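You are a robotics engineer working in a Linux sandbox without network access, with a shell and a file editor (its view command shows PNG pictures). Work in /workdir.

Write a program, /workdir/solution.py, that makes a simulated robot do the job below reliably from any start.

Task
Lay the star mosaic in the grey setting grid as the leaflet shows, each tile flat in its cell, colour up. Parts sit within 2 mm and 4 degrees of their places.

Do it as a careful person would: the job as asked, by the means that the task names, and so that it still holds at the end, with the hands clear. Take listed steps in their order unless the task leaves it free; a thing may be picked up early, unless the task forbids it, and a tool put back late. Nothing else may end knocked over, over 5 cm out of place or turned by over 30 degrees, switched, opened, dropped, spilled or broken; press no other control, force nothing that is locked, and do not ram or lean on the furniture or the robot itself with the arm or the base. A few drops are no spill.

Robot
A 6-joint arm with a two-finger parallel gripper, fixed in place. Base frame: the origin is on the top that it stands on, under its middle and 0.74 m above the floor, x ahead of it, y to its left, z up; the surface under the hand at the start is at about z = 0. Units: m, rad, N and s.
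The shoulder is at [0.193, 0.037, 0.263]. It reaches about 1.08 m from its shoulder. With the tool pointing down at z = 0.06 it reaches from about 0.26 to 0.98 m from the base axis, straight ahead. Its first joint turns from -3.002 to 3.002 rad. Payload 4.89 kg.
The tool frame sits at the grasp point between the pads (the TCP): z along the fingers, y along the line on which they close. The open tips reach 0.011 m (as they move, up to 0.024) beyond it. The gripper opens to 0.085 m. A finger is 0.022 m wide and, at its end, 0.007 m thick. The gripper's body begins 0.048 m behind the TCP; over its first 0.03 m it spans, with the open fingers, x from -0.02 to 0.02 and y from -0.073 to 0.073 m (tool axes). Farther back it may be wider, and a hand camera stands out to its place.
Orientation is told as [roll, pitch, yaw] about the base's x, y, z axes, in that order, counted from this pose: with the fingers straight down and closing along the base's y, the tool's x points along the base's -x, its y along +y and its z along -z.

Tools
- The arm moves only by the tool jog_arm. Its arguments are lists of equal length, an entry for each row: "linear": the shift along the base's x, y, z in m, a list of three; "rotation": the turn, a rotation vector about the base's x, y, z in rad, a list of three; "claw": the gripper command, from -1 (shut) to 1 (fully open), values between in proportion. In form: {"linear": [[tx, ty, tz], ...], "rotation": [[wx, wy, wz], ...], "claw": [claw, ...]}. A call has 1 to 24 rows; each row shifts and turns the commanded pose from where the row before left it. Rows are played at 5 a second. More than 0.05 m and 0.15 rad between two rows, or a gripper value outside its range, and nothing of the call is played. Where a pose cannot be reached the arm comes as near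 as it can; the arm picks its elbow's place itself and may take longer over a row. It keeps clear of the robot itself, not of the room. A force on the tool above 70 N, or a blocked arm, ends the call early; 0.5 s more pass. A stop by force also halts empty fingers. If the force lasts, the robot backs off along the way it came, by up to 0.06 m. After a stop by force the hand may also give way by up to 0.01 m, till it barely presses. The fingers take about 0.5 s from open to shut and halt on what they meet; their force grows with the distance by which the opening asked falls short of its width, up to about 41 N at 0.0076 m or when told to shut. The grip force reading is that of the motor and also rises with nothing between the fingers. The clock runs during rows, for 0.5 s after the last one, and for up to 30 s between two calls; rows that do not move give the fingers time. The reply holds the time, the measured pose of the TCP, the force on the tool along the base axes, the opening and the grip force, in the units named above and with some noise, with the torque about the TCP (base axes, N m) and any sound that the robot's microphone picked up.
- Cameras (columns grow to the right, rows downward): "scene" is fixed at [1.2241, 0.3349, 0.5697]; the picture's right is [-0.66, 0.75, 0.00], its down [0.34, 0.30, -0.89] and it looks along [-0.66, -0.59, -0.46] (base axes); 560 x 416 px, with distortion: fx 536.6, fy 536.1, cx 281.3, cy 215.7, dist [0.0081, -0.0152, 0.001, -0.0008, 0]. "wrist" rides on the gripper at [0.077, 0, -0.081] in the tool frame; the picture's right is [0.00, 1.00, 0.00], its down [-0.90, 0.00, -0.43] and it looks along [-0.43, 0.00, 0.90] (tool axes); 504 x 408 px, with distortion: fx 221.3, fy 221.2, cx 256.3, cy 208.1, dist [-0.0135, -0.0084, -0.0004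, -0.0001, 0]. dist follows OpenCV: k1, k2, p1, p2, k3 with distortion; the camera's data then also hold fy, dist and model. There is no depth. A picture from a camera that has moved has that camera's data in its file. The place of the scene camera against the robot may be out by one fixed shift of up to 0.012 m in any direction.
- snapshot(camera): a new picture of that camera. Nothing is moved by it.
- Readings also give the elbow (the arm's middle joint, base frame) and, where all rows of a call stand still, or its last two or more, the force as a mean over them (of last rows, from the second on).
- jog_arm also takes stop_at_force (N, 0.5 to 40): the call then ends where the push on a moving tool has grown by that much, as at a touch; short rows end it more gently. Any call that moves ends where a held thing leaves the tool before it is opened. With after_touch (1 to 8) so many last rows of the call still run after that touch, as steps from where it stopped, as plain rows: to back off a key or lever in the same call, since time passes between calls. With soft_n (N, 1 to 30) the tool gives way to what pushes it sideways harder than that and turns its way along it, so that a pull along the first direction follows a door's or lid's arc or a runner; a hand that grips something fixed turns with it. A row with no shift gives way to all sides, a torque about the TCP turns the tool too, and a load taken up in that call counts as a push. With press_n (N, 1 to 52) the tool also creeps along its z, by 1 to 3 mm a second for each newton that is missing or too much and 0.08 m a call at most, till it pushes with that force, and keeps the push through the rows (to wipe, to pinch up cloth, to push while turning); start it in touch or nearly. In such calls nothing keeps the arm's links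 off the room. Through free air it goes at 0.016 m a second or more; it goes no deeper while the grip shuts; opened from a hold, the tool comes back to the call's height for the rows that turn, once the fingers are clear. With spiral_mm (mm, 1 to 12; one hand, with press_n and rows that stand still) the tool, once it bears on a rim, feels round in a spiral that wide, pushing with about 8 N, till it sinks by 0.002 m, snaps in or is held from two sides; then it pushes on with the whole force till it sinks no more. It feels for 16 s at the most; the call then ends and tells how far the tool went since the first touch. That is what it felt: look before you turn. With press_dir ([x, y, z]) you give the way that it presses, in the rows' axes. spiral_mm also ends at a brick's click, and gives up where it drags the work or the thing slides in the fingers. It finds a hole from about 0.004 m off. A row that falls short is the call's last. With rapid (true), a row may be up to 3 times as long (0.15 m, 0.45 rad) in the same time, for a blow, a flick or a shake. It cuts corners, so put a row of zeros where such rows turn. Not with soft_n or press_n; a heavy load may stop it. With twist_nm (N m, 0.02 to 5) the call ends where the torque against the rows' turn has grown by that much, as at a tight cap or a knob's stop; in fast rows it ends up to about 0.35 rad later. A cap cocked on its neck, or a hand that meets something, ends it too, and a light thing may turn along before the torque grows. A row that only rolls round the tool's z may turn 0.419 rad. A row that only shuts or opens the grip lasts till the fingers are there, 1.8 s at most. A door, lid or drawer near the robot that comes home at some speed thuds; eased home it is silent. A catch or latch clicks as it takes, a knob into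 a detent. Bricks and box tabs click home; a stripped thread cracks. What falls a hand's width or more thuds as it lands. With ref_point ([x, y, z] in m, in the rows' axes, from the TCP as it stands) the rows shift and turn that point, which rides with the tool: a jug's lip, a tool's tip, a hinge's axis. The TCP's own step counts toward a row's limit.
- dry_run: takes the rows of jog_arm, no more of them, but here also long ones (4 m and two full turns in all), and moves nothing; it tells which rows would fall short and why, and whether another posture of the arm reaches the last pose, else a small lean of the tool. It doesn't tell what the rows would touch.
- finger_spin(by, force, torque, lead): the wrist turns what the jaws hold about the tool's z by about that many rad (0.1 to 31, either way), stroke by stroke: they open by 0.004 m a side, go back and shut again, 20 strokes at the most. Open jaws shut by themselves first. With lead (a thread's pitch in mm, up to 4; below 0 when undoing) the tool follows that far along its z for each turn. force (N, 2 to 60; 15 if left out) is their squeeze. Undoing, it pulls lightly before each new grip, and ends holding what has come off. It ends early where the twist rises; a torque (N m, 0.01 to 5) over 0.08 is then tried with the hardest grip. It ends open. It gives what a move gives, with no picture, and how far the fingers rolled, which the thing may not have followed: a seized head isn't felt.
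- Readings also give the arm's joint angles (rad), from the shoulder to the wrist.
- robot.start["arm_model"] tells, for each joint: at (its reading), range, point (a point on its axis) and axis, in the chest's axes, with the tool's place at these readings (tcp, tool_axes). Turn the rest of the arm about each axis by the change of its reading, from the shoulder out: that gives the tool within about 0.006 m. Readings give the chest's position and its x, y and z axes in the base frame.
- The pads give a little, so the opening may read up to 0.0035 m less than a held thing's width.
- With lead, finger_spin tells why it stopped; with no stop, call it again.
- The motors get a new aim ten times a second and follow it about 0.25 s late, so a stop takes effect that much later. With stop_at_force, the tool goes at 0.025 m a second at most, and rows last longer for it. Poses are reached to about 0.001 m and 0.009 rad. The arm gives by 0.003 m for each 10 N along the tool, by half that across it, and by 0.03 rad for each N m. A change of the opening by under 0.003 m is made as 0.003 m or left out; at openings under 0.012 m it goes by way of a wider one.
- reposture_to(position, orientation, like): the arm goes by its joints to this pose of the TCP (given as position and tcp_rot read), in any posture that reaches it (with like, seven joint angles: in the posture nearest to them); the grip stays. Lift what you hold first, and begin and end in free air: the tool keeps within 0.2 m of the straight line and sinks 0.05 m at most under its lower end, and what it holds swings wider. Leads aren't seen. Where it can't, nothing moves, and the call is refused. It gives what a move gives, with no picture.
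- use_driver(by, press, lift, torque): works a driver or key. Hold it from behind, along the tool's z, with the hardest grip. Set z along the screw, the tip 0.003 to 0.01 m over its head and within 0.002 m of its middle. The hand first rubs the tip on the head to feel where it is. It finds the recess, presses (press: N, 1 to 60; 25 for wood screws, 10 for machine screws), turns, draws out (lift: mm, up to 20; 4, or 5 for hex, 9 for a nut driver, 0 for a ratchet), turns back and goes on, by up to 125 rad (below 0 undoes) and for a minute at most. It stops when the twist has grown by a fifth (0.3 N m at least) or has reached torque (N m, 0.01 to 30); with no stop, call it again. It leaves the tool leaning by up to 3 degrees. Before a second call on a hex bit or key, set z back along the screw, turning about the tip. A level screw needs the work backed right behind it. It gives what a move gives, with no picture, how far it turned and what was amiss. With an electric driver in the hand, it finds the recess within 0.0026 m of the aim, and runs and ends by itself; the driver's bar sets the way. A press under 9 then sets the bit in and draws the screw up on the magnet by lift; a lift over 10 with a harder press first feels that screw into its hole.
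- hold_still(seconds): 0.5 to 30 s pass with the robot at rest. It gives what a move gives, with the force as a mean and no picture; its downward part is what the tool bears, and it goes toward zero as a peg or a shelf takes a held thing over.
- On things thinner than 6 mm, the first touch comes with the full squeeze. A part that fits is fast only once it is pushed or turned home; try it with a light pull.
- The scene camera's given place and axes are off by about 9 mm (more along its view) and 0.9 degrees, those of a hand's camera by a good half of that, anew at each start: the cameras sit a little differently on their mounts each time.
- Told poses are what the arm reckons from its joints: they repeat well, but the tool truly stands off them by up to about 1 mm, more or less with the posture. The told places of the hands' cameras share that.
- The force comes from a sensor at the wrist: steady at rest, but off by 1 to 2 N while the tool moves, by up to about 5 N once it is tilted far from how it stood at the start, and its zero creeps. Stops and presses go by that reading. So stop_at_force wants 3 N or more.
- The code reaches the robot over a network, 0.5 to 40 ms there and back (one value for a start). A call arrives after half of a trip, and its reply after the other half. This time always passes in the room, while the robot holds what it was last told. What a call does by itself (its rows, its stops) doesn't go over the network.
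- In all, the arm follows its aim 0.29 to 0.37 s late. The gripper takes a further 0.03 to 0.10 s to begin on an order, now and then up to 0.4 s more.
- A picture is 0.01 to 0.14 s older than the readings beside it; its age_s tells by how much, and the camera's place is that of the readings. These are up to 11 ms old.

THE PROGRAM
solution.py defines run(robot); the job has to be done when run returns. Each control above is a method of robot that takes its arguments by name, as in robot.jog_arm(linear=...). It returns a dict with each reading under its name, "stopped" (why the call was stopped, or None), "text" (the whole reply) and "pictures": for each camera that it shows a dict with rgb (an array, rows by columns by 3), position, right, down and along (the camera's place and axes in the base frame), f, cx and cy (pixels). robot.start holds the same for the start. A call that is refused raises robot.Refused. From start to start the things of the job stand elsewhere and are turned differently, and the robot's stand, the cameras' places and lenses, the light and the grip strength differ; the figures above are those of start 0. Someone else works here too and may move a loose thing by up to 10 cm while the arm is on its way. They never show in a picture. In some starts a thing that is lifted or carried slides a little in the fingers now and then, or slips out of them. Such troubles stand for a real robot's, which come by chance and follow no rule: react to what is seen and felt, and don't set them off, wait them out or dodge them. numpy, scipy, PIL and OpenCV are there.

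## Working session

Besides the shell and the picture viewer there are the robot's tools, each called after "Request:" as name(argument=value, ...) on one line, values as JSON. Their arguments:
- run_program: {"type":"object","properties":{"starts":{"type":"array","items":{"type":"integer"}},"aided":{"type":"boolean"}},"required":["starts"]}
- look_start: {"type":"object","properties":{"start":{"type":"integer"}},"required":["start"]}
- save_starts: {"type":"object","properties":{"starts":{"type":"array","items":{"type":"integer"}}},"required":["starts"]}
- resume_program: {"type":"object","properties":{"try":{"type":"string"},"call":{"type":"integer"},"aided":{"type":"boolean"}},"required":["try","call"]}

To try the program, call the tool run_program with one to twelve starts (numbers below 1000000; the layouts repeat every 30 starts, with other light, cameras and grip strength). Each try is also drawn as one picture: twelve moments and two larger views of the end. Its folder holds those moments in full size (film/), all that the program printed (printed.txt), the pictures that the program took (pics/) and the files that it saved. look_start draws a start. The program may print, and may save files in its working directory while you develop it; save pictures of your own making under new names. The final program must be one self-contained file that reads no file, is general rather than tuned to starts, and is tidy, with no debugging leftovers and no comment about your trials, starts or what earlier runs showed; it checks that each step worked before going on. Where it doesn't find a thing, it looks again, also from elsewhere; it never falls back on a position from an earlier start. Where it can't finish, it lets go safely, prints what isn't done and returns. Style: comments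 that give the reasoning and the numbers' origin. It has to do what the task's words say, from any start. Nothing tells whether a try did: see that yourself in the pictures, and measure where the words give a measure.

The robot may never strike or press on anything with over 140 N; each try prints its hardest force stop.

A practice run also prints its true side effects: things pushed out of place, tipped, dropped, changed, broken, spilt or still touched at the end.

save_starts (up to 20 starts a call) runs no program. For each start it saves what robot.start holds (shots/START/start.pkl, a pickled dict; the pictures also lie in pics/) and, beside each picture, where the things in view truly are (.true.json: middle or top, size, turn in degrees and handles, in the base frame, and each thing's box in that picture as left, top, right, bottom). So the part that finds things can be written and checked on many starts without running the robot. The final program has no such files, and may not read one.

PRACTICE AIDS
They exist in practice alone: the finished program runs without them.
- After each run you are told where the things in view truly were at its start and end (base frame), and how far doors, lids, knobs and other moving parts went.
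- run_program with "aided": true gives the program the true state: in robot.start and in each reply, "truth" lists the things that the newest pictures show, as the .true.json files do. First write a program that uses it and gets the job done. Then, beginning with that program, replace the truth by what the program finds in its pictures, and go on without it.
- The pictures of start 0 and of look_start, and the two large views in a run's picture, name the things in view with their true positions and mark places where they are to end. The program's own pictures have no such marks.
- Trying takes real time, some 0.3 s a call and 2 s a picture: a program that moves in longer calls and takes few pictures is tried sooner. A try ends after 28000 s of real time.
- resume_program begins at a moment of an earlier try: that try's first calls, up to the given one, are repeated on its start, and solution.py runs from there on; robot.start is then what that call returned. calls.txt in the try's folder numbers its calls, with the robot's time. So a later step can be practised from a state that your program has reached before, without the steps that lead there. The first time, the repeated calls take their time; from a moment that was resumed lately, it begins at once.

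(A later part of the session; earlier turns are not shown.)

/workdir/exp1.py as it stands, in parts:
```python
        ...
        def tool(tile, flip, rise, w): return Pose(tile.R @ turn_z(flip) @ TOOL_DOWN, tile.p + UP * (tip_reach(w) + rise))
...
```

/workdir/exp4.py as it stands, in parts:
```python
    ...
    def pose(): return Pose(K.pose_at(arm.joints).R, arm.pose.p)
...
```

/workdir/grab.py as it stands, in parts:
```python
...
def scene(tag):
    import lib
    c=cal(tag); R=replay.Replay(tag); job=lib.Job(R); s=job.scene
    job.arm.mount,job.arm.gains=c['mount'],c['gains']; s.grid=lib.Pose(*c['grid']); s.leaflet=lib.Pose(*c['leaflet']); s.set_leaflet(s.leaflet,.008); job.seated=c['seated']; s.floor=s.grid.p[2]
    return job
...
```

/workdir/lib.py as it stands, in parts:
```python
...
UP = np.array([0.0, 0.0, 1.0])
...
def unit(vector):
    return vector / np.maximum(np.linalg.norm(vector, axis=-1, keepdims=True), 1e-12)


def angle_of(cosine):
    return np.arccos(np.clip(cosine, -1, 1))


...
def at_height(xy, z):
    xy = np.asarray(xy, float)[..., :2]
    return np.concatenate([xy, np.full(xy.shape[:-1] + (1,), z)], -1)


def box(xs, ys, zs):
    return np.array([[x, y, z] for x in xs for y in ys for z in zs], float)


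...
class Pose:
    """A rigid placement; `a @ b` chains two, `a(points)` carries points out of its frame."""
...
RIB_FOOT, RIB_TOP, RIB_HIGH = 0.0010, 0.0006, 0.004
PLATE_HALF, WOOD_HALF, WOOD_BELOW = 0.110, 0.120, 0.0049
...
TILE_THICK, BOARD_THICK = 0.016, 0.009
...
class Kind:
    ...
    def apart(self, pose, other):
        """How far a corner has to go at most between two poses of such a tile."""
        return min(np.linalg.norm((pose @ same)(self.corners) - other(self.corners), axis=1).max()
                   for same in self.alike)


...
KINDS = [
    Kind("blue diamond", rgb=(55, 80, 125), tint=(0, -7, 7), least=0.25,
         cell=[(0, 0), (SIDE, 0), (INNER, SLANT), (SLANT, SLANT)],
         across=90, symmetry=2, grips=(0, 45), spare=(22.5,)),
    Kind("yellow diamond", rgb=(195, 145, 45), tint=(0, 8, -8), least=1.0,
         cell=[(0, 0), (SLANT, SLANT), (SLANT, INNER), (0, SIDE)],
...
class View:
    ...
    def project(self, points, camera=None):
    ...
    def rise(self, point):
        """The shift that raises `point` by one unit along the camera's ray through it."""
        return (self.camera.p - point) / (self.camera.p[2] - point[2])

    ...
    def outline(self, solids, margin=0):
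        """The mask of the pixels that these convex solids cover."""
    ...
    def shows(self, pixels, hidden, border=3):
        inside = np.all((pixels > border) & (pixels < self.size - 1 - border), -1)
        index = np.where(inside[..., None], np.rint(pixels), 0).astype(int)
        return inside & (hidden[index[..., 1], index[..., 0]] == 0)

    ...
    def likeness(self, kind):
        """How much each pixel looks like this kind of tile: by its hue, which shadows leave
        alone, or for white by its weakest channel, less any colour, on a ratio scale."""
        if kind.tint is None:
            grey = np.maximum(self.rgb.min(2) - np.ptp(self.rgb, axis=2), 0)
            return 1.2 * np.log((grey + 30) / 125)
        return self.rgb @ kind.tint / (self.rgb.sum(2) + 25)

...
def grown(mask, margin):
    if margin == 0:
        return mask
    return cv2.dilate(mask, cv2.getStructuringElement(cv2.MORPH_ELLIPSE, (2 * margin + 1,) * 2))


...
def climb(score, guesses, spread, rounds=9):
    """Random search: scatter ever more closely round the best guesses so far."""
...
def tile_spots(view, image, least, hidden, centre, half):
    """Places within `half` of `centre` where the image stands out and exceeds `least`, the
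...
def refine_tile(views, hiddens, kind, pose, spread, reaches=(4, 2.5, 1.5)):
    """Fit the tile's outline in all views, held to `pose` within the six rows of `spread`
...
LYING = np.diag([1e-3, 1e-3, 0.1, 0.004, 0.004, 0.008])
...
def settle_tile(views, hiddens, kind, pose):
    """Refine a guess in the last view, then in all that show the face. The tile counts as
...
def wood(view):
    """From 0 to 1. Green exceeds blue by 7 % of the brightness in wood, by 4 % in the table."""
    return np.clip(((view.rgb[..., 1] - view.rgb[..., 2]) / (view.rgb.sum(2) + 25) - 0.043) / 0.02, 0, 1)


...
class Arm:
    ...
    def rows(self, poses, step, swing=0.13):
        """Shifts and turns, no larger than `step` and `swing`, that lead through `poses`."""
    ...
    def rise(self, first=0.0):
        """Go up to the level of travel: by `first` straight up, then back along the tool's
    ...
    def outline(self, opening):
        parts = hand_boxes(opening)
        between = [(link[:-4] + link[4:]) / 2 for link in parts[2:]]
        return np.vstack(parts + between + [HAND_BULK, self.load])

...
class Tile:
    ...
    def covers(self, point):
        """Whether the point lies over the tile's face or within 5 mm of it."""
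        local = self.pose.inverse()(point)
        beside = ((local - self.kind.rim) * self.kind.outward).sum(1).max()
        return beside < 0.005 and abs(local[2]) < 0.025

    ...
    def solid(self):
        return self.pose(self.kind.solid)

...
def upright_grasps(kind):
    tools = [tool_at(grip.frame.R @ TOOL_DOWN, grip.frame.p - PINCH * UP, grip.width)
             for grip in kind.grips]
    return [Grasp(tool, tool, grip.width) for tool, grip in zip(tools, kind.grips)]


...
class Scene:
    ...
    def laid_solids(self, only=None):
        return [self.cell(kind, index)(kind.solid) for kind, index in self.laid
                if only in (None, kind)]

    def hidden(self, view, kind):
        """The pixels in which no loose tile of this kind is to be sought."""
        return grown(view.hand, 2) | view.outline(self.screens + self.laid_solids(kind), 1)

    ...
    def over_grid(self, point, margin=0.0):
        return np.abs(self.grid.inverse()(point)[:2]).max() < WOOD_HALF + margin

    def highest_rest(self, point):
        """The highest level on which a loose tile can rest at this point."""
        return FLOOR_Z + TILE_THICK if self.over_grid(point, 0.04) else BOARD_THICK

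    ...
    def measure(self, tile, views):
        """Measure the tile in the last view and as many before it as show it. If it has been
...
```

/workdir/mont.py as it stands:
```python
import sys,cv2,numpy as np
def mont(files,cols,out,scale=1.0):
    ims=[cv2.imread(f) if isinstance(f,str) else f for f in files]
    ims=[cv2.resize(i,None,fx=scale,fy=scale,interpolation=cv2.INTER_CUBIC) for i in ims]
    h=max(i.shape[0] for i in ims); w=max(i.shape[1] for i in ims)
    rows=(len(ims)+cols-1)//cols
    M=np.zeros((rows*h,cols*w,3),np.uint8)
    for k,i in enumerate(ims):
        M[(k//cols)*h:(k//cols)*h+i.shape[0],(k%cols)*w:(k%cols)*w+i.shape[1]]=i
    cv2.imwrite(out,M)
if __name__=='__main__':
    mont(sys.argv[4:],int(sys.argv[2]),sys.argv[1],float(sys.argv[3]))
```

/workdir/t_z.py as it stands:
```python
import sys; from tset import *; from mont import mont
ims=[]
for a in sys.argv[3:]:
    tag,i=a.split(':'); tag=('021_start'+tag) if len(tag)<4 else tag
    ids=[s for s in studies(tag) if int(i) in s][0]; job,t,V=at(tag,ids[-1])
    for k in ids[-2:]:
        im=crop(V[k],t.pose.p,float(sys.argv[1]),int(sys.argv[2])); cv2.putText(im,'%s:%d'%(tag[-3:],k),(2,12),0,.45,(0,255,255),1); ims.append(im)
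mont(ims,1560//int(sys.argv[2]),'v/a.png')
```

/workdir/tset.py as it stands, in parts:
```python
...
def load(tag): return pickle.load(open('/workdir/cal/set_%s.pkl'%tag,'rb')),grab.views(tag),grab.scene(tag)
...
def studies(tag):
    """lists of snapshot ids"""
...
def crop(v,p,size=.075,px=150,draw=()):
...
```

View /workdir/v/a.png

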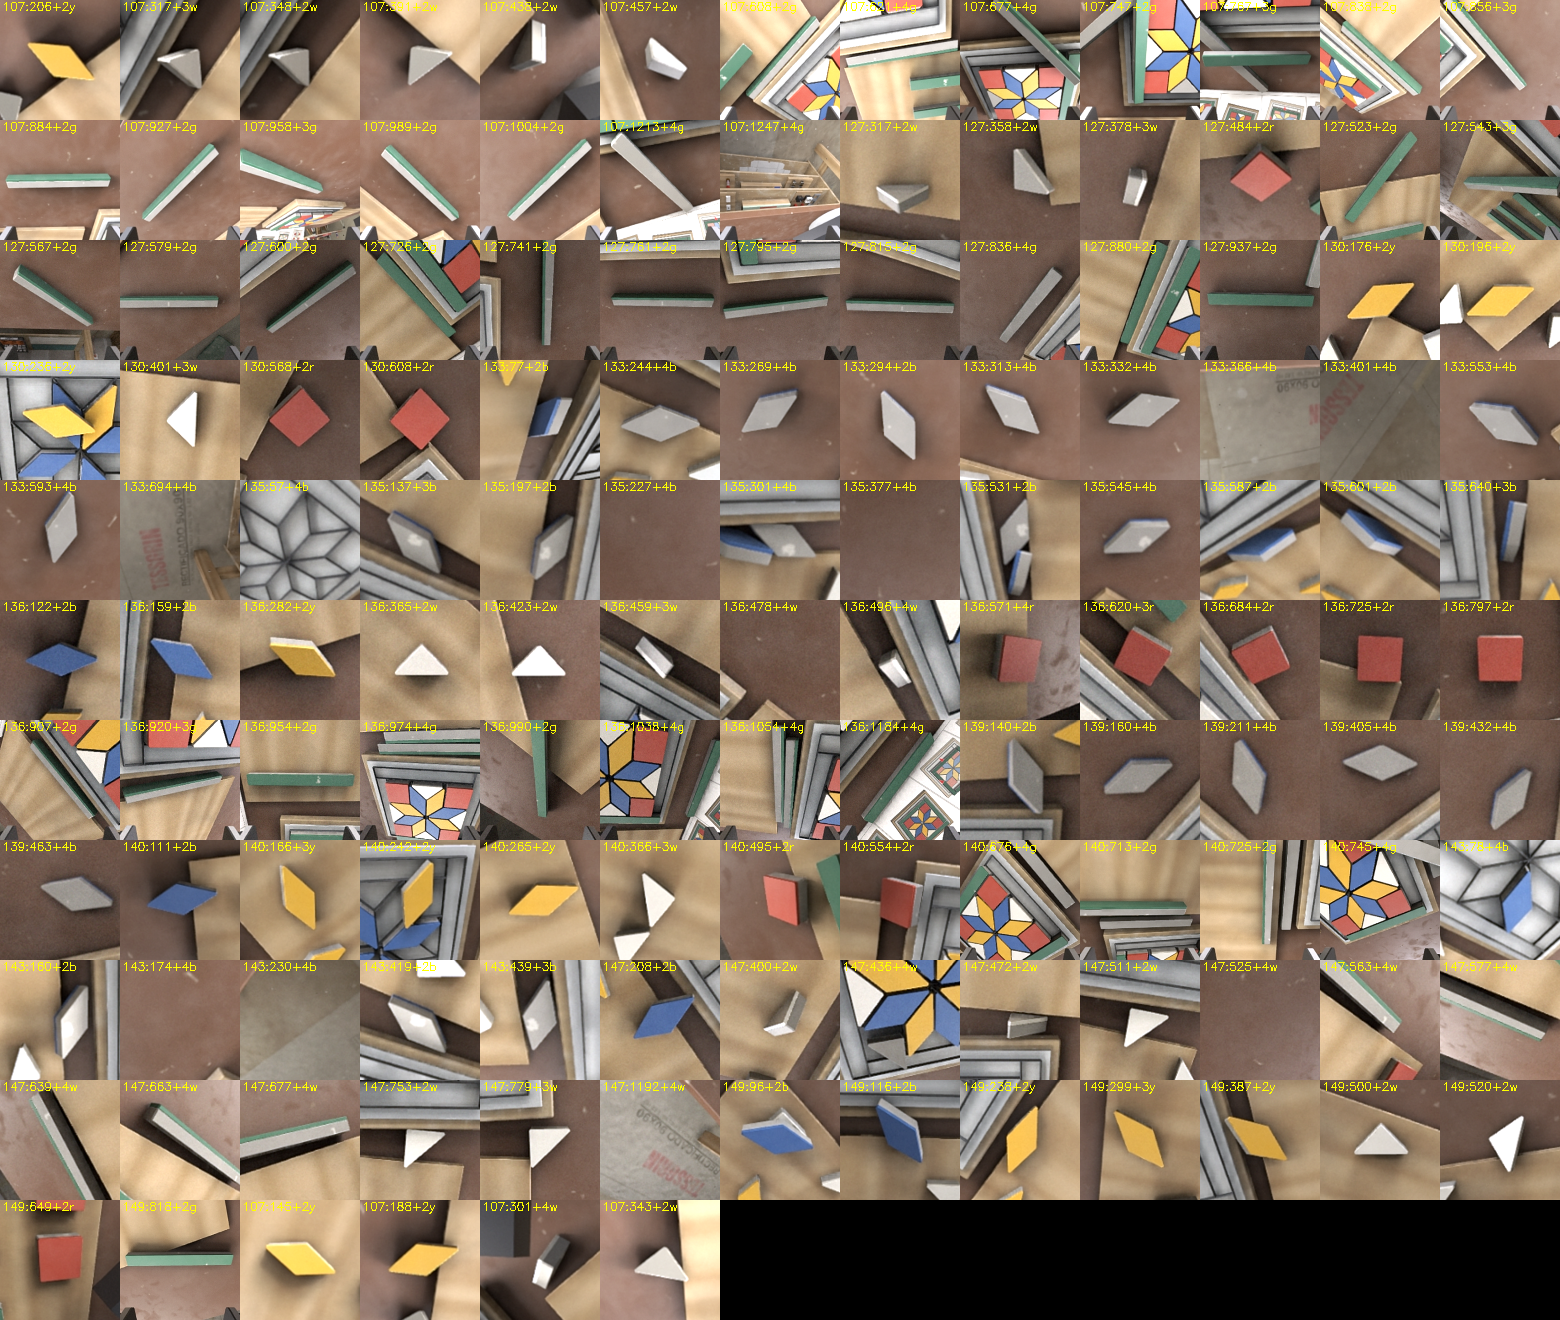

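```bash
cd /workdir; sed -i 's/ids=\[s for s in studies(tag) if int(i) in s\]\[0\]/ids=min(studies(tag),key=lambda s:abs(s[0]-int(i)))/' t_z.py; python t_z.py 0.045 195 107:317 107:348 107:391 107:438 107:457 127:317 127:358 127:378 020_start107:343 149:500 136:365 147:400 147:472 147:436 136:459 130:401 && echo ok
```

```text
ok
```

View /workdir/v/a.png

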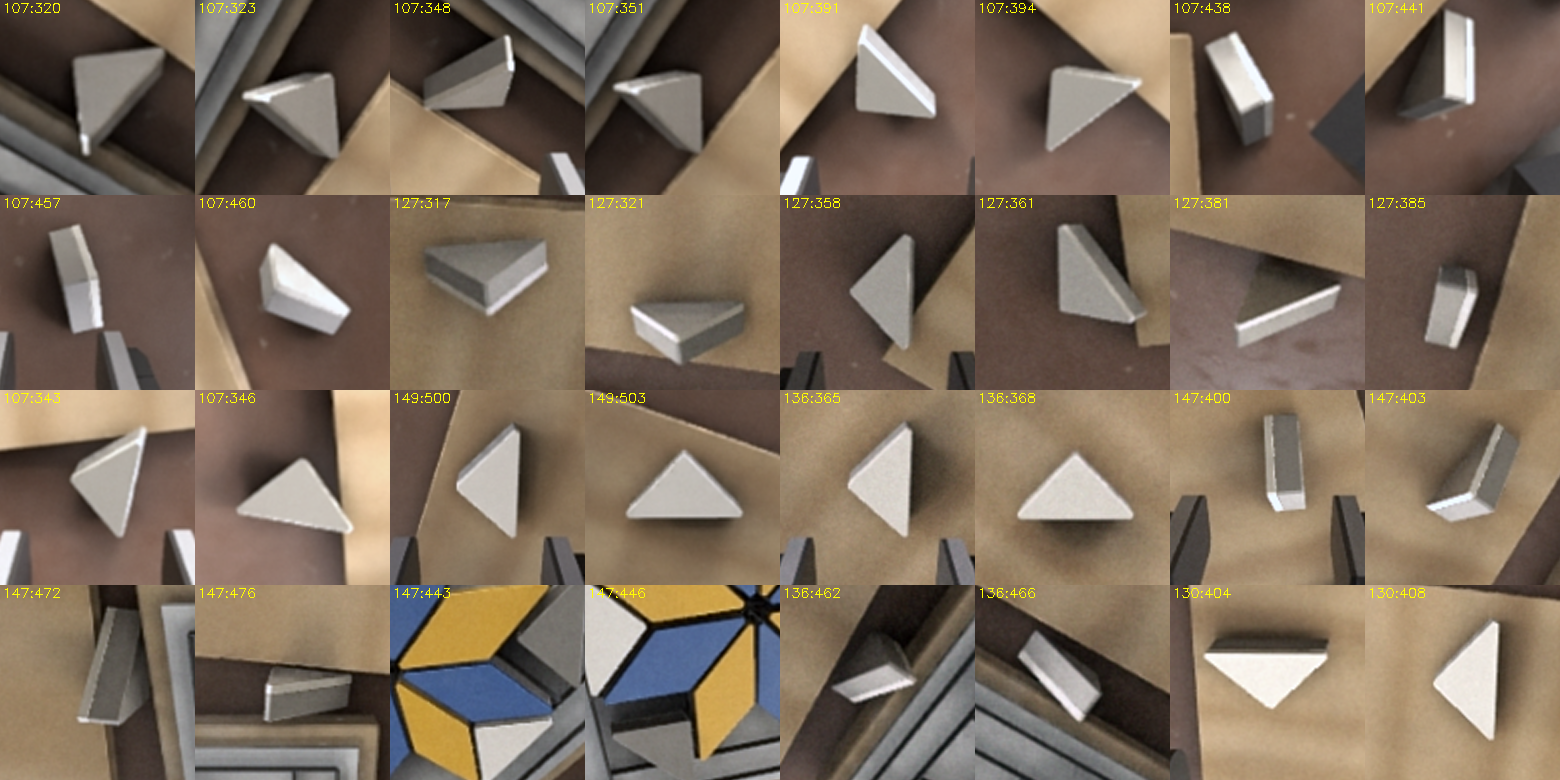

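```bash
cd /workdir; cat > t_hue.py <<'E'
import sys; from tset import *; from mont import mont
ims=[]
for a in sys.argv[1:]:
    tag,i=a.split(':'); tag=('021_start'+tag) if len(tag)<4 else tag
    S,V,job=load(tag); v=V[min(V,key=lambda k:abs(k-int(i)))]
    b=cv2.GaussianBlur(v.rgb,(0,0),0.8); w=(b[...,0]-b[...,2])/(b.sum(2)+25)
    ims+=[np.uint8(np.clip(v.rgb,0,255))[:300,:,::-1].copy(),cv2.applyColorMap(np.uint8(np.clip((w+.01)/.06,0,1)*255),cv2.COLORMAP_JET)[:300]]
mont(ims,4,'v/a.png',.78)
E
python t_hue.py 140:748 147:446 135:601 143:439 107:680 136:977
```

```text
(no output)
```

View /workdir/v/a.png

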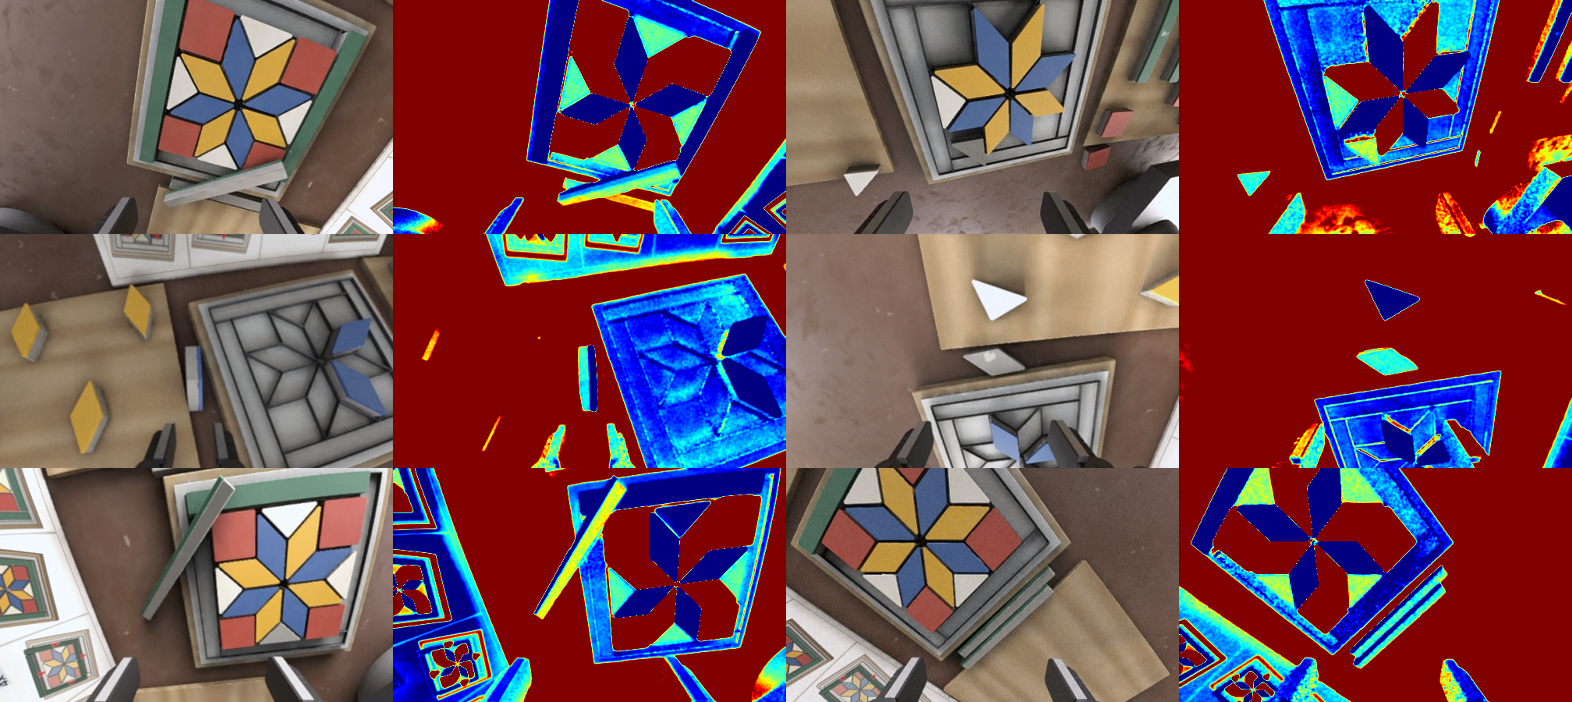

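```bash
cd /workdir; cat > t_white.py <<'E'
import sys; from tset import *
def ratios(v,s,kind,pose):
    if pose.R[2,2]<0: pose=pose@kind.turned_over
    pts=pose(np.vstack([.5*kind.rim,.2*kind.rim])); ring=at_height(pose(np.vstack([kind.rim+d*kind.outward for d in (.02,.03)])),0.004)
    hid=grown(v.hand,4)|v.outline(s.screens+[s.base]+[t.solid for t in s.tiles]+[pose(kind.solid)],3)
    a=np.int32(v.project(pts)); b=v.project(ring); ok=v.shows(b,hid); b=np.int32(b[ok])
    if not v.shows(a,v.hand).all(): return None
    f=np.median(v.rgb[a[:,1],a[:,0]],0); g=v.rgb[b[:,1],b[:,0]]; w=wood(v)[b[:,1],b[:,0]]
    r=lambda m,c:(f[1]/np.median(g[m,c]) if m.sum()>8 else np.nan)
    return f[1],r(w>.8,0),r(w<.2,0),r(w<.2,1),(f[1]/np.median((g[w<.2,0]-g[w<.2,2])) if (w<.2).sum()>8 else np.nan)
for tag in sys.argv[1:]:
    W=[];B=[]
    for ids in studies(tag):
        job,t,V=at(tag,ids[0]); S=load(tag)[0]; s=job.scene
        # pose after the last measurement is not cached: measure again
        if t.kind.tint is None and t.trust>.5:
            t.trust=.9
            if s.measure(t,[V[ids[0]]]) and t.flat and not s.over_grid(t.pose.p):
                r=ratios(V[ids[0]],s,t.kind,t.pose)
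                if r: W.append('%d:%.0f w%.2f t%.2f %.2f'%(ids[0],r[0],r[1],r[2],r[4]))
        job,t,V=at(tag,ids[-1])
        if t.kind.tint is not None and t.pose.R[2,2]<-.99 and len(B)<3:
            r=ratios(V[ids[-1]],s,t.kind,t.pose)
            if r: B.append('%d:%.0f w%.2f t%.2f %.2f'%(ids[0],r[0],r[1],r[2],r[4]))
    print(tag[-3:],'W',' | '.join(W).replace('wnan ','').replace('tnan nan',''),'\n    B' if B else '',' | '.join(B).replace('wnan ','').replace('tnan nan',''))
E
python t_white.py 021_start107 021_start127 021_start130 021_start133 021_start135 021_start136 021_start139 021_start140 021_start143 021_start147 021_start149 020_start107
```

```text
107 W 252:208 w1.39 t2.17 7.14 | 272:219 t2.55 7.68 | 297:228 w1.40  | 366:251 w1.22 t2.06 6.35 | 415:204 w1.53 t2.11 6.13 | 481:159 t1.32 5.72  
127 W 241:197 w1.42 t1.93 6.28 | 261:203 w1.33  | 281:179 w1.29 t2.81 9.67 | 300:190 w1.43  | 338:200 t2.15 7.18 | 401:193 t2.12 6.49 
    B 1091:135 t1.45 5.11 | 1105:142 t1.28 5.30
130 W 342:239 w1.35 t1.84 6.93 | 363:232 w1.44 t1.92 7.07 | 384:225 w1.32 t2.26 7.54 | 425:227 w1.36  | 444:238 w1.39  | 467:216 w1.30   
133 W  
    B 244:151 w1.12 t2.14 7.31 | 507:166 t1.35 4.79 | 553:156 t1.39 4.42
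135 W  
    B 366:145 w0.99 t1.75 5.87 | 377:78 t0.79 2.68 | 389:95 t0.82 2.92
136 W 325:209 w1.53  | 345:213 w1.52 t2.18 6.76 | 384:198 w1.38  | 400:197 w1.38  | 442:215 w1.39  | 551:210 t2.06 6.45  
139 W  
    B 445:146 t1.47 4.61
140 W 328:210 w1.63 t2.17 6.70 | 348:194 w1.25 t2.15 6.67 | 392:214 w1.40 t1.95 7.28 | 412:193 w1.40   
143 W   
147 W 362:201 w1.39 t2.24 8.26 | 383:220 w1.44 t1.92 7.57 | 419:213 t2.14 6.47 | 454:230 w1.36 t1.94 7.23 | 541:208 w1.67 t2.04 6.57 | 766:240 w1.42 t4.04 11.56 | 795:219 t2.07 6.04 | 835:199 t1.95 6.73 | 848:198 t2.10 6.36  
149 W 459:189 w1.51 t1.99 6.15 | 479:190 t2.16 6.28 | 540:198 t2.11 6.61 | 561:169 w1.48 t2.12 6.67  
107 W 235:250 w1.45  | 260:205 w1.38 t2.16 7.10 | 280:217 t2.51 7.70 | 363:243 t2.27 8.05  
```

```bash
cd /workdir; cat > t_white2.py <<'E'
import sys; from tset import *
import replay
for tag in sys.argv[1:]:
    S,V,job=load(tag); out=[]
    for i in sorted(S):
        d=S[i]; r=d['reading']; n=sum(k==2 for k,_ in d['laid'])
        if not(8<=len(d['laid'])<12 and .026<r['gripper_width']<.030 and r['grip_force']>8): continue
        job,t,V=at(tag,i); v=V[i]; s=job.scene
        best=None
        for g in upright_grasps(KINDS[2]):
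            pose,fit=refine_tile([v],[grown(v.hand,2)],KINDS[2],v.tool@g.held,LYING/3)
            if best is None or fit>best[1]: best=pose,fit
        pose=best[0]; k=KINDS[2]
        a=v.project(pose(np.vstack([.6*k.rim,.3*k.rim]))); a=np.int32(a[v.shows(a,grown(v.hand,2))]); f=v.rgb[a[:,1],a[:,0],1]
        hid=grown(v.hand,4)|v.outline(s.laid_solids()+[pose(k.solid)],3)
        pts=s.grid(np.array([c.p*[1,1,0] for c in KINDS[3].cells])); b=v.project(pts); ok=v.shows(b,hid); b=np.int32(b[ok]); g=cv2.blur(v.rgb,(5,5))[b[:,1],b[:,0],1]
        out.append('%d: %.0f/%s=%.2f'%(i,np.median(f),np.int32(g),np.percentile(f,75)/np.median(g)))
    print(tag[-3:],' | '.join(out))
E
python t_white2.py 021_start107 021_start127 021_start130 021_start136 021_start140 021_start147 021_start149 020_start107
```

```text
107 283: 212/[ 97 137 211]=1.61 | 380: 181/[107 222 203]=1.08 | 428: 195/[107 204 189]=1.09 | 497: 98/[113 137 234]=1.00
127 251: 145/[152 151 112]=1.01 | 271: 109/[135 149 140]=0.97 | 348: 120/[137 153 114]=0.99 | 411: 138/[123 153 155]=0.93
130 353: 152/[164 163 161 132]=0.99 | 374: 135/[158 164 152 134]=1.00 | 457: 161/[167 185 155 126]=1.06 | 477: 134/[137 151 140 105]=1.13
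136 335: 133/[165 156 148]=1.02 | 355: 127/[155  93 126]=1.17 | 413: 134/[151 127  81]=1.11 | 561: 134/[143 142 127]=1.02
140 338: 109/[118 133 126  92]=0.96 | 382: 149/[166 160 118]=1.09 | 402: 142/[148 171 137 106]=1.03 | 422: 154/[161 177 142 104]=1.17
147 373: 140/[157 193 155 122]=1.03 | 551: 149/[ 91 166 156]=1.02 | 862: 156/[ 33 161 121]=1.39
149 469: 129/[148 153 150]=1.09 | 490: 138/[121 152 122]=1.18 | 550: 160/[154 171 123]=1.08 | 571: 115/[124 142 106]=1.08
107 246: 207/[111 220 203]=1.09 | 291: 217/[104 136 218]=1.68 | 374: 183/[108 227 205]=1.03
```

```bash
cd /workdir; cat > nb.py <<'E'
import lib
from lib import *
GLAZE_DEEP=0.0027
class Surface:
    """Sample points on a tile's faces, as mixtures of its corners."""
    def __init__(self,kind):
        n=len(kind.corners); one=np.eye(2*n); rows=[]
        sides=np.cross(np.roll(kind.corners,-1,0)-kind.corners,UP)
        flat=ConvexHull(kind.corners[:,:2]).volume
        self.normals=np.vstack([UP,-UP,unit(sides)])
        self.offsets=(kind.solid@self.normals.T).max(0)
        for k,share in itertools.product(range(n),(0.2,0.5,0.8)):
            top,low=((1-share)*one[k+s]+share*one[(k+1)%n+s] for s in (0,n))
            for inset in (0.2,0.55):
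                rows.append(((1-inset)*top+inset*one[:n].mean(0),0,1,flat/(6*n)))
                rows.append(((1-inset)*low+inset*one[n:].mean(0),1,0,flat/(6*n)))
            for depth in (0.08,0.33,0.6,0.87):
                rows.append(((1-depth)*top+depth*low,2+k,depth<0.1,np.linalg.norm(sides[k])*TILE_THICK/12))
        self.mix,self.face,self.glazed,self.area=(np.array(c) for c in zip(*rows))
        self.mix=np.float32(self.mix)
        group=2*self.face+self.glazed; same=group[:,None]==group
        self.even=np.float32(same/same.sum(0))
        self.band=np.flatnonzero((self.face>1)&(self.glazed>0))
        ring=np.arange(n)
        self.starts=np.r_[ring,ring+n,ring]; self.ends=np.r_[np.roll(ring,-1),np.roll(ring,-1)+n,ring+n]
        self.left=np.r_[ring+2,ring+2,ring+2]; self.right=np.r_[0*ring,0*ring+1,np.roll(ring,1)+2]
        self.rests=np.array([Rotation.align_vectors([-UP],[m])[0].as_matrix() for m in self.normals])
SURF={k:Surface(k) for k in KINDS}
def body_map(view,kind,hidden,scene):
    rgb=view.rgb; light=rgb.sum(2)+25
    level=np.clip((0.04-(rgb[...,0]-rgb[...,1])/light)/0.025,0,1)
    soft=cv2.GaussianBlur(rgb,(0,0),0.8)
    warm=np.maximum(np.clip(((soft[...,0]-soft[...,2])/light-0.006)/0.012,0,1),soft.max(2)>240)
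    span=(-PLATE_HALF,PLATE_HALF)
    level=np.where(view.outline([scene.grid(box(span,span,(-WOOD_BELOW,RIB_HIGH)))],1),level*warm,level)
    glaze=np.zeros_like(level)
    for other in KINDS:
        if other.tint is not None:
            like=view.likeness(other)
            level[like>other.least+0.15]=1 if other is kind else 0.3
            if other is kind:
                glaze=np.clip(like/(2*kind.least+.1),0,1); level=np.maximum(level,np.clip((like-other.least)/.15+1,0,1)*(other.least<.3))
    unknown=(hidden|view.outline(scene.laid_solids(KINDS[2]),1))>0
    return np.float32(np.dstack([np.where(unknown,0.5,level),glaze,np.log(light),~unknown]))
P=dict(a=0.6,b=0.6,c=0.1)
def body_scores(view,maps,kind,turns,places,parts=False):
    s=SURF[kind]
    def sample(image,pixels): return cv2.remap(image,np.ascontiguousarray(pixels),None,cv2.INTER_LINEAR,borderValue=(0.5,0,0,0))
    eye=np.einsum("nij,ni->nj",turns,view.camera.p-places)
    facing=eye@s.normals.T-s.offsets
    corners=np.float32(view.project(kind.solid@turns.transpose(0,2,1)+places[:,None]))
    starts=corners[:,s.starts]; spans=corners[:,s.ends]-starts
    normals=unit(spans[...,::-1]*np.float32([1,-1]))
    normals*=np.sign(((starts-corners.mean(1,keepdims=True))*normals).sum(2))[...,None]
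    level=np.ascontiguousarray(maps[...,0]); total=0
    for share,offset in itertools.product((0.15,0.5,0.85),(-3.5,-1.2,1.2,3.5)):
        total=total-np.sign(offset)/6*sample(level,starts+np.float32(share)*spans+np.float32(offset)*normals)
    lengths=((facing[:,s.left]>0)!=(facing[:,s.right]>0))*np.linalg.norm(spans,axis=2)
    outline=(total*lengths).sum(1)/(lengths.sum(1)+1e-9)
    body,glaze,light,known=np.moveaxis(sample(maps,s.mix@corners),2,0)
    w=np.maximum(facing,0)[:,s.face]*s.area; w/=w.sum(1,keepdims=True)+1e-12; w=w*known
    uneven=(w*np.minimum(np.abs(light-light@s.even),0.3)).sum(1)
    if kind.tint is None:
        colour=-P['c']*4*(w[:,s.band]*np.clip((light[:,s.band]-light[:,s.band+1])/0.2,-1,1)).sum(1)
    else: colour=P['a']*(w*np.abs(glaze-s.glazed)).sum(1)
    hollow=(w*(1-body)).sum(1)
    if parts: return outline[0],colour[0],uneven[0],hollow[0]
    return outline-colour-P['b']*uneven-0.3*hollow
def guess_body(views,maps,kind,point,highest):
    s=SURF[kind]; middle=kind.solid.mean(0); rise=views[-1].rise(point)
    def poses(x):
        turns=(Rotation.from_rotvec(at_height(x[:,2:4],0))*Rotation.from_rotvec(x[:,1:2]*UP)).as_matrix()@s.rests[np.int32(x[:,0])]
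        z=np.clip(x[:,7],0,highest)-(turns[:,2]@(kind.solid-middle).T).min(1)
        places=point+at_height(x[:,4:6],0)+np.outer(z-point[2],rise)+turns[:,:,0]*x[:,6:7]
        return turns,places-turns@middle
    def score(x):
        tp=poses(x); return np.mean([body_scores(v,m,kind,*tp) for v,m in zip(views,maps)],0)
    random=np.random.default_rng(0); best=[]; long=max(0,kind.radius-0.03)
    for lean,rest in itertools.product((0,0.4),range(len(s.rests))):
        if kind.radius>0.05 and abs(s.normals[rest,0])>.9: continue
        N=700
        g=np.column_stack([np.full(N,rest),random.uniform(0,2*np.pi,N),random.normal(size=(N,2))*lean*min(1,.04/kind.radius),random.uniform(-.012,.012,(N,2)),random.uniform(-long,long,N),random.uniform(-.005,highest+.005,N)])
        x,sc=climb(score,g,np.array([0,0.008/kind.radius,lean/2,lean/2,.004,.004,long/5,.004]),10)
        best.append((sc-0.03*(lean>0),x))
    sc,x=max(best,key=lambda b:b[0]); t,p=poses(x[None])
    return Pose(t[0],p[0]),sc,best
E
cat > t_nb.py <<'E'
import sys,time; from tset import *; from mont import mont; import nb
ims=[]; out=sys.argv[1]
for a in sys.argv[2:]:
    tag,i,*rest=a.split(':'); tag=('021_start'+tag) if len(tag)<4 else tag
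    ids=min(studies(tag),key=lambda s:abs(s[0]-int(i)))[:2]; job,t,V=at(tag,ids[-1]); s=job.scene; kind=t.kind
    views=[V[k] for k in ids]; t0=time.process_time()
    maps=[nb.body_map(v,kind,s.hidden(v,kind),s) for v in views]
    hid=s.hidden(views[-1],kind)
    spots=[sp for sp in tile_spots(views[-1],np.ascontiguousarray(maps[-1][...,0]),.75,hid,t.pose.p,.16) if not any(o.covers(sp[0]) for o in s.tiles if o is not t and o.trust>.5 and o.kind is not kind)]
    spots.sort(key=lambda sp:np.linalg.norm(sp[0]-t.solid.mean(0)))
    res=[nb.guess_body(views,maps,kind,sp[0],s.highest_rest(sp[0])) for sp in spots[:int(rest[0]) if rest else 1]]
    if not res: print(a,'no spot'); continue
    pose,sc,best=max(res,key=lambda r:r[1])
    parts=np.mean([nb.body_scores(v,m,kind,pose.R[None],pose.p[None],True) for v,m in zip(views,maps)],0)
    txt='%s:%d %.2f t%.0f'%(tag[-3:],ids[0],sc,np.degrees(angle_of(pose.R[2,2])))
    print(txt,kind.name[0],'low %.0f'%(1000*pose(kind.solid)[:,2].min()),np.round(parts,2),'%.0fs'%(time.process_time()-t0),flush=True)
    for v in views:
        im=crop(v,pose(kind.solid).mean(0),.05 if kind.radius<.05 else .1,156,[(kind,pose,(255,0,255))]); ims.append(im)
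    cv2.putText(ims[-2],txt,(2,12),0,.45,(0,255,255),1)
mont(ims,10,out)
E
export OMP_NUM_THREADS=1; (python t_nb.py v/b.png 107:317 107:348 107:391 107:438 107:457 107:677 107:747 107:767 107:856 107:884 107:958 107:1004 107:1213 127:317 127:358 127:378 127:523 127:543 127:567 127:726 127:741 127:836 127:880 133:77 133:244 133:269 133:366 135:137 135:197 135:531 135:587 135:640 > /tmp/b.txt 2>&1 &) ; python t_nb.py v/a.png 136:459 136:496 136:907 136:920 136:974:3 136:1038:3 136:1054 136:1184 139:140 139:160 140:242 140:676:3 140:713 140:725 140:745:3 143:160 143:419 143:230 147:400 147:436:3 147:472 147:563 147:639 149:96 149:116 130:236 130:568; sleep 20; cat /tmp/b.txt
```

```text
136:459 0.66 t90 w low -1 [ 0.73 -0.06  0.12  0.15] 1s
136:496 0.75 t90 w low 2 [ 0.78 -0.06  0.13  0.05] 1s
136:907 0.84 t90 g low -0 [0.9  0.03 0.06 0.  ] 1s
136:920 0.80 t90 g low 0 [0.87 0.04 0.05 0.  ] 1s
136:974 0.32 t90 g low 0 [0.42 0.06 0.07 0.01] 2s
136:1038 0.18 t180 g low 0 [0.44 0.17 0.15 0.01] 2s
136:1054 0.47 t90 g low 1 [0.54 0.04 0.04 0.01] 1s
136:1184 0.17 t180 g low 26 [0.33 0.07 0.13 0.02] 1s
139:140 0.70 t151 b low 8 [0.78 0.03 0.04 0.01] 1s
139:160 0.86 t180 b low 0 [0.91 0.02 0.03 0.03] 1s
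140:242 0.35 t0 y low 24 [0.52 0.14 0.02 0.05] 1s
140:676 0.84 t180 g low -0 [0.91 0.03 0.06 0.02] 2s
140:713 0.67 t90 g low 9 [0.74 0.03 0.06 0.02] 1s
140:725 0.79 t90 g low 9 [0.84 0.03 0.05 0.01] 1s
140:745 0.37 t180 g low -0 [0.54 0.05 0.16 0.09] 1s
143:160 0.65 t154 b low -0 [0.8  0.04 0.09 0.09] 1s
143:419 0.77 t159 b low 0 [0.9  0.03 0.08 0.08] 1s
143:230 0.11 t90 b low 8 [0.13 0.01 0.01 0.01] 1s
147:400 0.70 t91 w low 7 [ 0.75 -0.07  0.06  0.19] 1s
147:436 0.66 t0 w low 32 [ 0.69 -0.01  0.04  0.06] 1s
147:472 0.70 t90 w low 0 [ 0.74 -0.07  0.11  0.15] 1s
147:563 0.26 t0 w low 4 [ 0.43 -0.03  0.19  0.32] 1s
147:639 0.31 t10 w low 0 [ 0.49 -0.04  0.17  0.27] 1s
149:96 0.30 t102 b low -0 [0.56 0.06 0.21 0.13] 1s
149:116 0.65 t25 b low 9 [0.73 0.03 0.02 0.04] 1s
130:236 0.32 t11 y low 35 [0.52 0.14 0.03 0.06] 1s
130:568 0.68 t15 r low -0 [0.83 0.09 0.03 0.06] 1s
107:317 0.84 t46 w low -0 [ 0.87 -0.04  0.05  0.04] 0s
107:348 0.80 t45 w low -1 [ 0.84 -0.04  0.04  0.09] 0s
107:391 0.90 t20 w low 0 [ 0.93 -0.01  0.02  0.  ] 0s
107:438 0.64 t90 w low 0 [ 0.72 -0.04  0.1   0.23] 1s
107:457 0.94 t90 w low 0 [ 0.89 -0.08  0.05  0.01] 1s
107:677 0.54 t80 g low -9 [0.63 0.03 0.04 0.05] 1s
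107:747 0.52 t29 g low 10 [0.63 0.02 0.09 0.01] 1s
107:767 0.44 t180 g low 6 [0.61 0.08 0.14 0.02] 1s
107:856 0.75 t90 g low 1 [0.79 0.02 0.03 0.  ] 1s
107:884 0.92 t84 g low -0 [0.97 0.01 0.02 0.  ] 1s
107:958 0.89 t81 g low 0 [0.97 0.03 0.03 0.01] 1s
107:1004 0.59 t85 g low 0 [0.72 0.04 0.04 0.11] 1s
107:1213 0.76 t167 g low 1 [0.83 0.02 0.03 0.01] 1s
127:317 0.76 t90 w low 9 [ 0.76 -0.05  0.05  0.09] 1s
127:358 0.87 t20 w low -0 [ 0.9  -0.02  0.03  0.02] 1s
127:378 0.49 t90 w low 0 [ 0.6  -0.06  0.1   0.35] 1s
127:523 0.86 t9 g low 1 [0.95 0.03 0.05 0.  ] 1s
127:543 0.83 t82 g low 9 [0.9  0.02 0.03 0.01] 1s
127:567 0.90 t90 g low 0 [0.94 0.02 0.03 0.  ] 1s
127:726 0.82 t13 g low 1 [0.91 0.02 0.05 0.01] 1s
127:741 0.75 t90 g low 1 [0.8  0.02 0.04 0.  ] 1s
127:836 0.84 t180 g low 0 [0.89 0.02 0.05 0.01] 1s
127:880 0.85 t14 g low 1 [0.93 0.03 0.04 0.  ] 1s
133:77 0.83 t90 b low 2 [0.9  0.01 0.1  0.  ] 1s
133:244 0.92 t180 b low 9 [0.96 0.02 0.02 0.01] 1s
133:269 0.88 t180 b low 0 [0.92 0.02 0.03 0.02] 1s
```

```bash
cat /tmp/b.txt | tail -7
```

```text
127:726 0.82 t13 g low 1 [0.91 0.02 0.05 0.01] 1s
127:741 0.75 t90 g low 1 [0.8  0.02 0.04 0.  ] 1s
127:836 0.84 t180 g low 0 [0.89 0.02 0.05 0.01] 1s
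127:880 0.85 t14 g low 1 [0.93 0.03 0.04 0.  ] 1s
133:77 0.83 t90 b low 2 [0.9  0.01 0.1  0.  ] 1s
133:244 0.92 t180 b low 9 [0.96 0.02 0.02 0.01] 1s
133:269 0.88 t180 b low 0 [0.92 0.02 0.03 0.02] 1s
```

View /workdir/v/a.png

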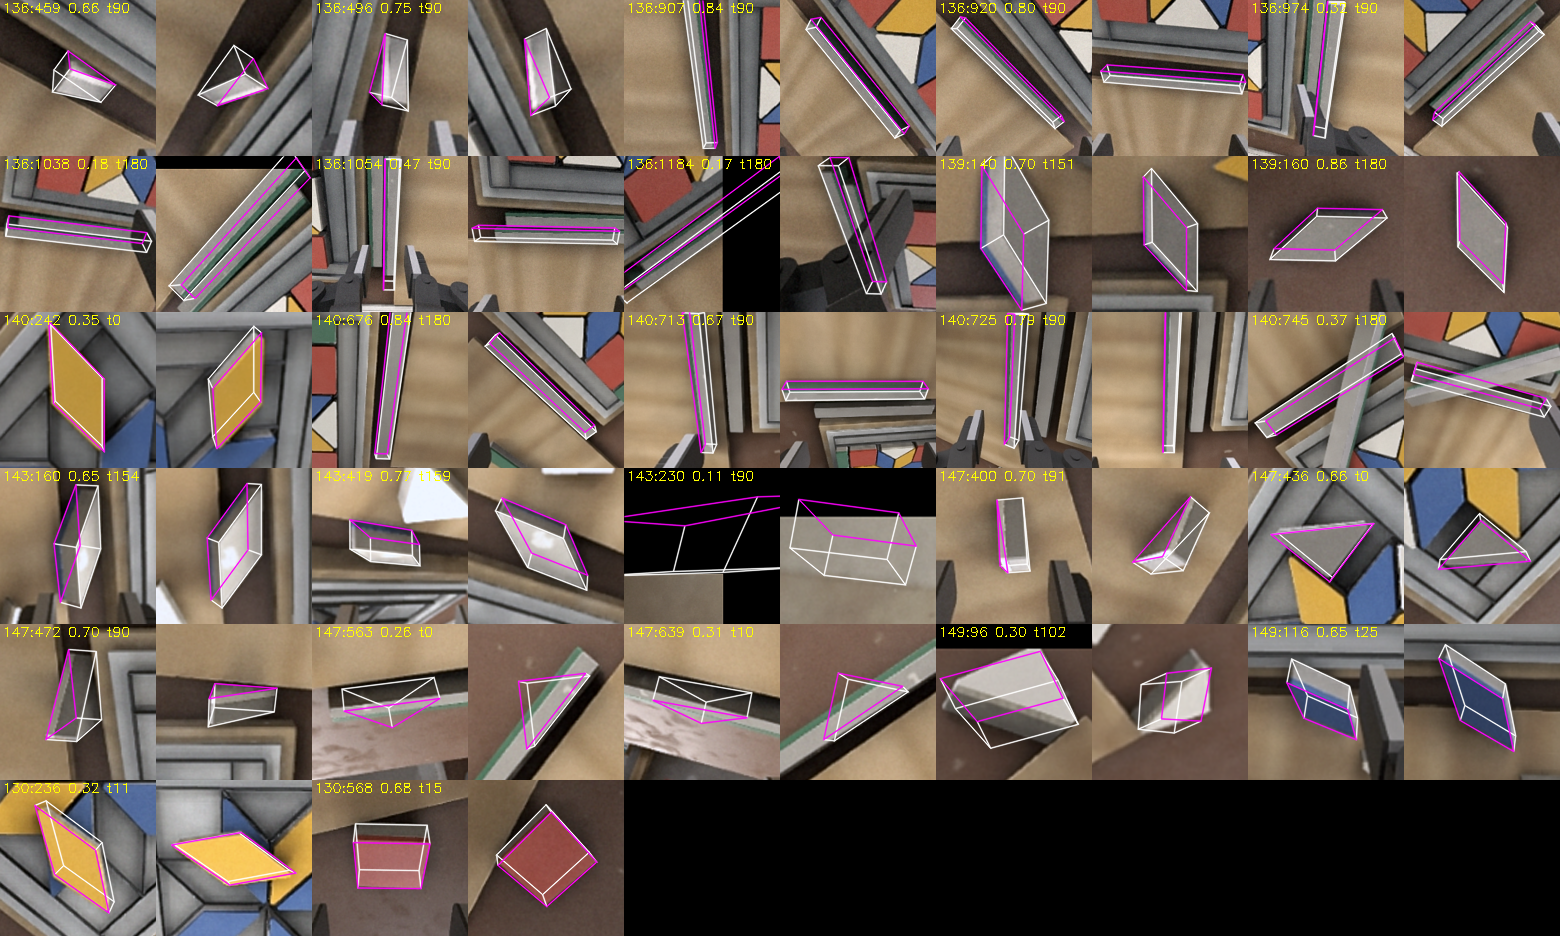

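```bash
cd /workdir; tail -5 /tmp/b.txt; python - <<'E'
s=open('nb.py').read()
a=s.index("    level=np.ascontiguousarray(maps[...,0]); total=0"); b=s.index("    body,glaze,light,known=")
s=s[:a]+'''    points=starts[:,:,None]+np.float32([.15,.5,.85])[:,None]*spans[:,:,None]
    seen=sample(maps,(points[:,:,:,None]+np.float32([-3.5,-1.3,1.3,3.5])[:,None]*normals[:,:,None,None]).reshape(len(turns),-1,2)).reshape(*points.shape[:3],4,4)
    step=(seen[...,0,:]+seen[...,1,:]-seen[...,2,:]-seen[...,3,:])/2
    edge=np.maximum(np.maximum(step[...,0],step[...,1]*(s.right==0)[:,None]),P['e']*np.minimum(np.abs(seen[...,1,2]-seen[...,2,2])/0.3,1)*seen[...,1,0])
    lengths=((facing[:,s.left]>0)!=(facing[:,s.right]>0))*np.linalg.norm(spans,axis=2)
    known=seen[...,1,3]*seen[...,2,3]
    outline=((P['u']+(edge-P['u'])*known).mean(2)*lengths).sum(1)/(lengths.sum(1)+1e-9)
'''+s[b:]
s=s.replace("P=dict(a=0.6,b=0.6,c=0.1)","P=dict(a=0.6,b=0.6,c=0.1,e=0.7,u=0.4,h=0.4)").replace("-0.3*hollow","-P['h']*hollow")
s=s.replace("glaze=np.clip(like/(2*kind.least+.1),0,1)","glaze=np.clip((like-kind.least)/0.5+0.45,0,1)")
s=s.replace("long=max(0,kind.radius-0.03)","long=kind.radius-0.02").replace("N=700","N=int(25000*kind.radius)")
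open('nb.py','w').write(s)
s=open('t_nb.py').read()
s=s.replace("    spots.sort(","    spots+=s.spots(views[-1],hid,kind,t.pose.p,.16)\n    spots.sort(")
s=s.replace("    txt=","    p2,fit,cnt=settle_tile(views,[s.hidden(v,kind) for v in views],kind,pose); s2=np.mean([nb.body_scores(v,m,kind,p2.R[None],p2.p[None]) for v,m in zip(views,maps)])\n    txt=")
s=s.replace("'%.0fs'%(time.process_time()-t0)","'| settle %.2f n%d sc %.2f moved %.1f'%(fit,cnt,s2,1000*kind.apart(pose,p2)),'%.0fs'%(time.process_time()-t0)")
open('t_nb.py','w').write(s)
E
export OMP_NUM_THREADS=1; python t_nb.py v/b.png 107:317 107:438 107:677 107:747 107:767 107:1004 107:1213 127:378 127:543 127:726 133:77 135:137 135:197 135:531 135:587 135:640 133:401 133:694 135:57 > /tmp/b.txt 2>&1 & python t_nb.py v/a.png 136:459 136:974:3 136:1038:3 136:1054 140:242 140:745:4 143:160 147:436:3 147:472 147:563 147:639 149:96 149:116 130:236 130:568 140:554 143:78; wait; cat /tmp/b.txt; python mont.py v/c.png 1 1 v/a.png v/b.png
```

```text
Shell command timed out.
Tool interaction exceeded 880.0 seconds.
```

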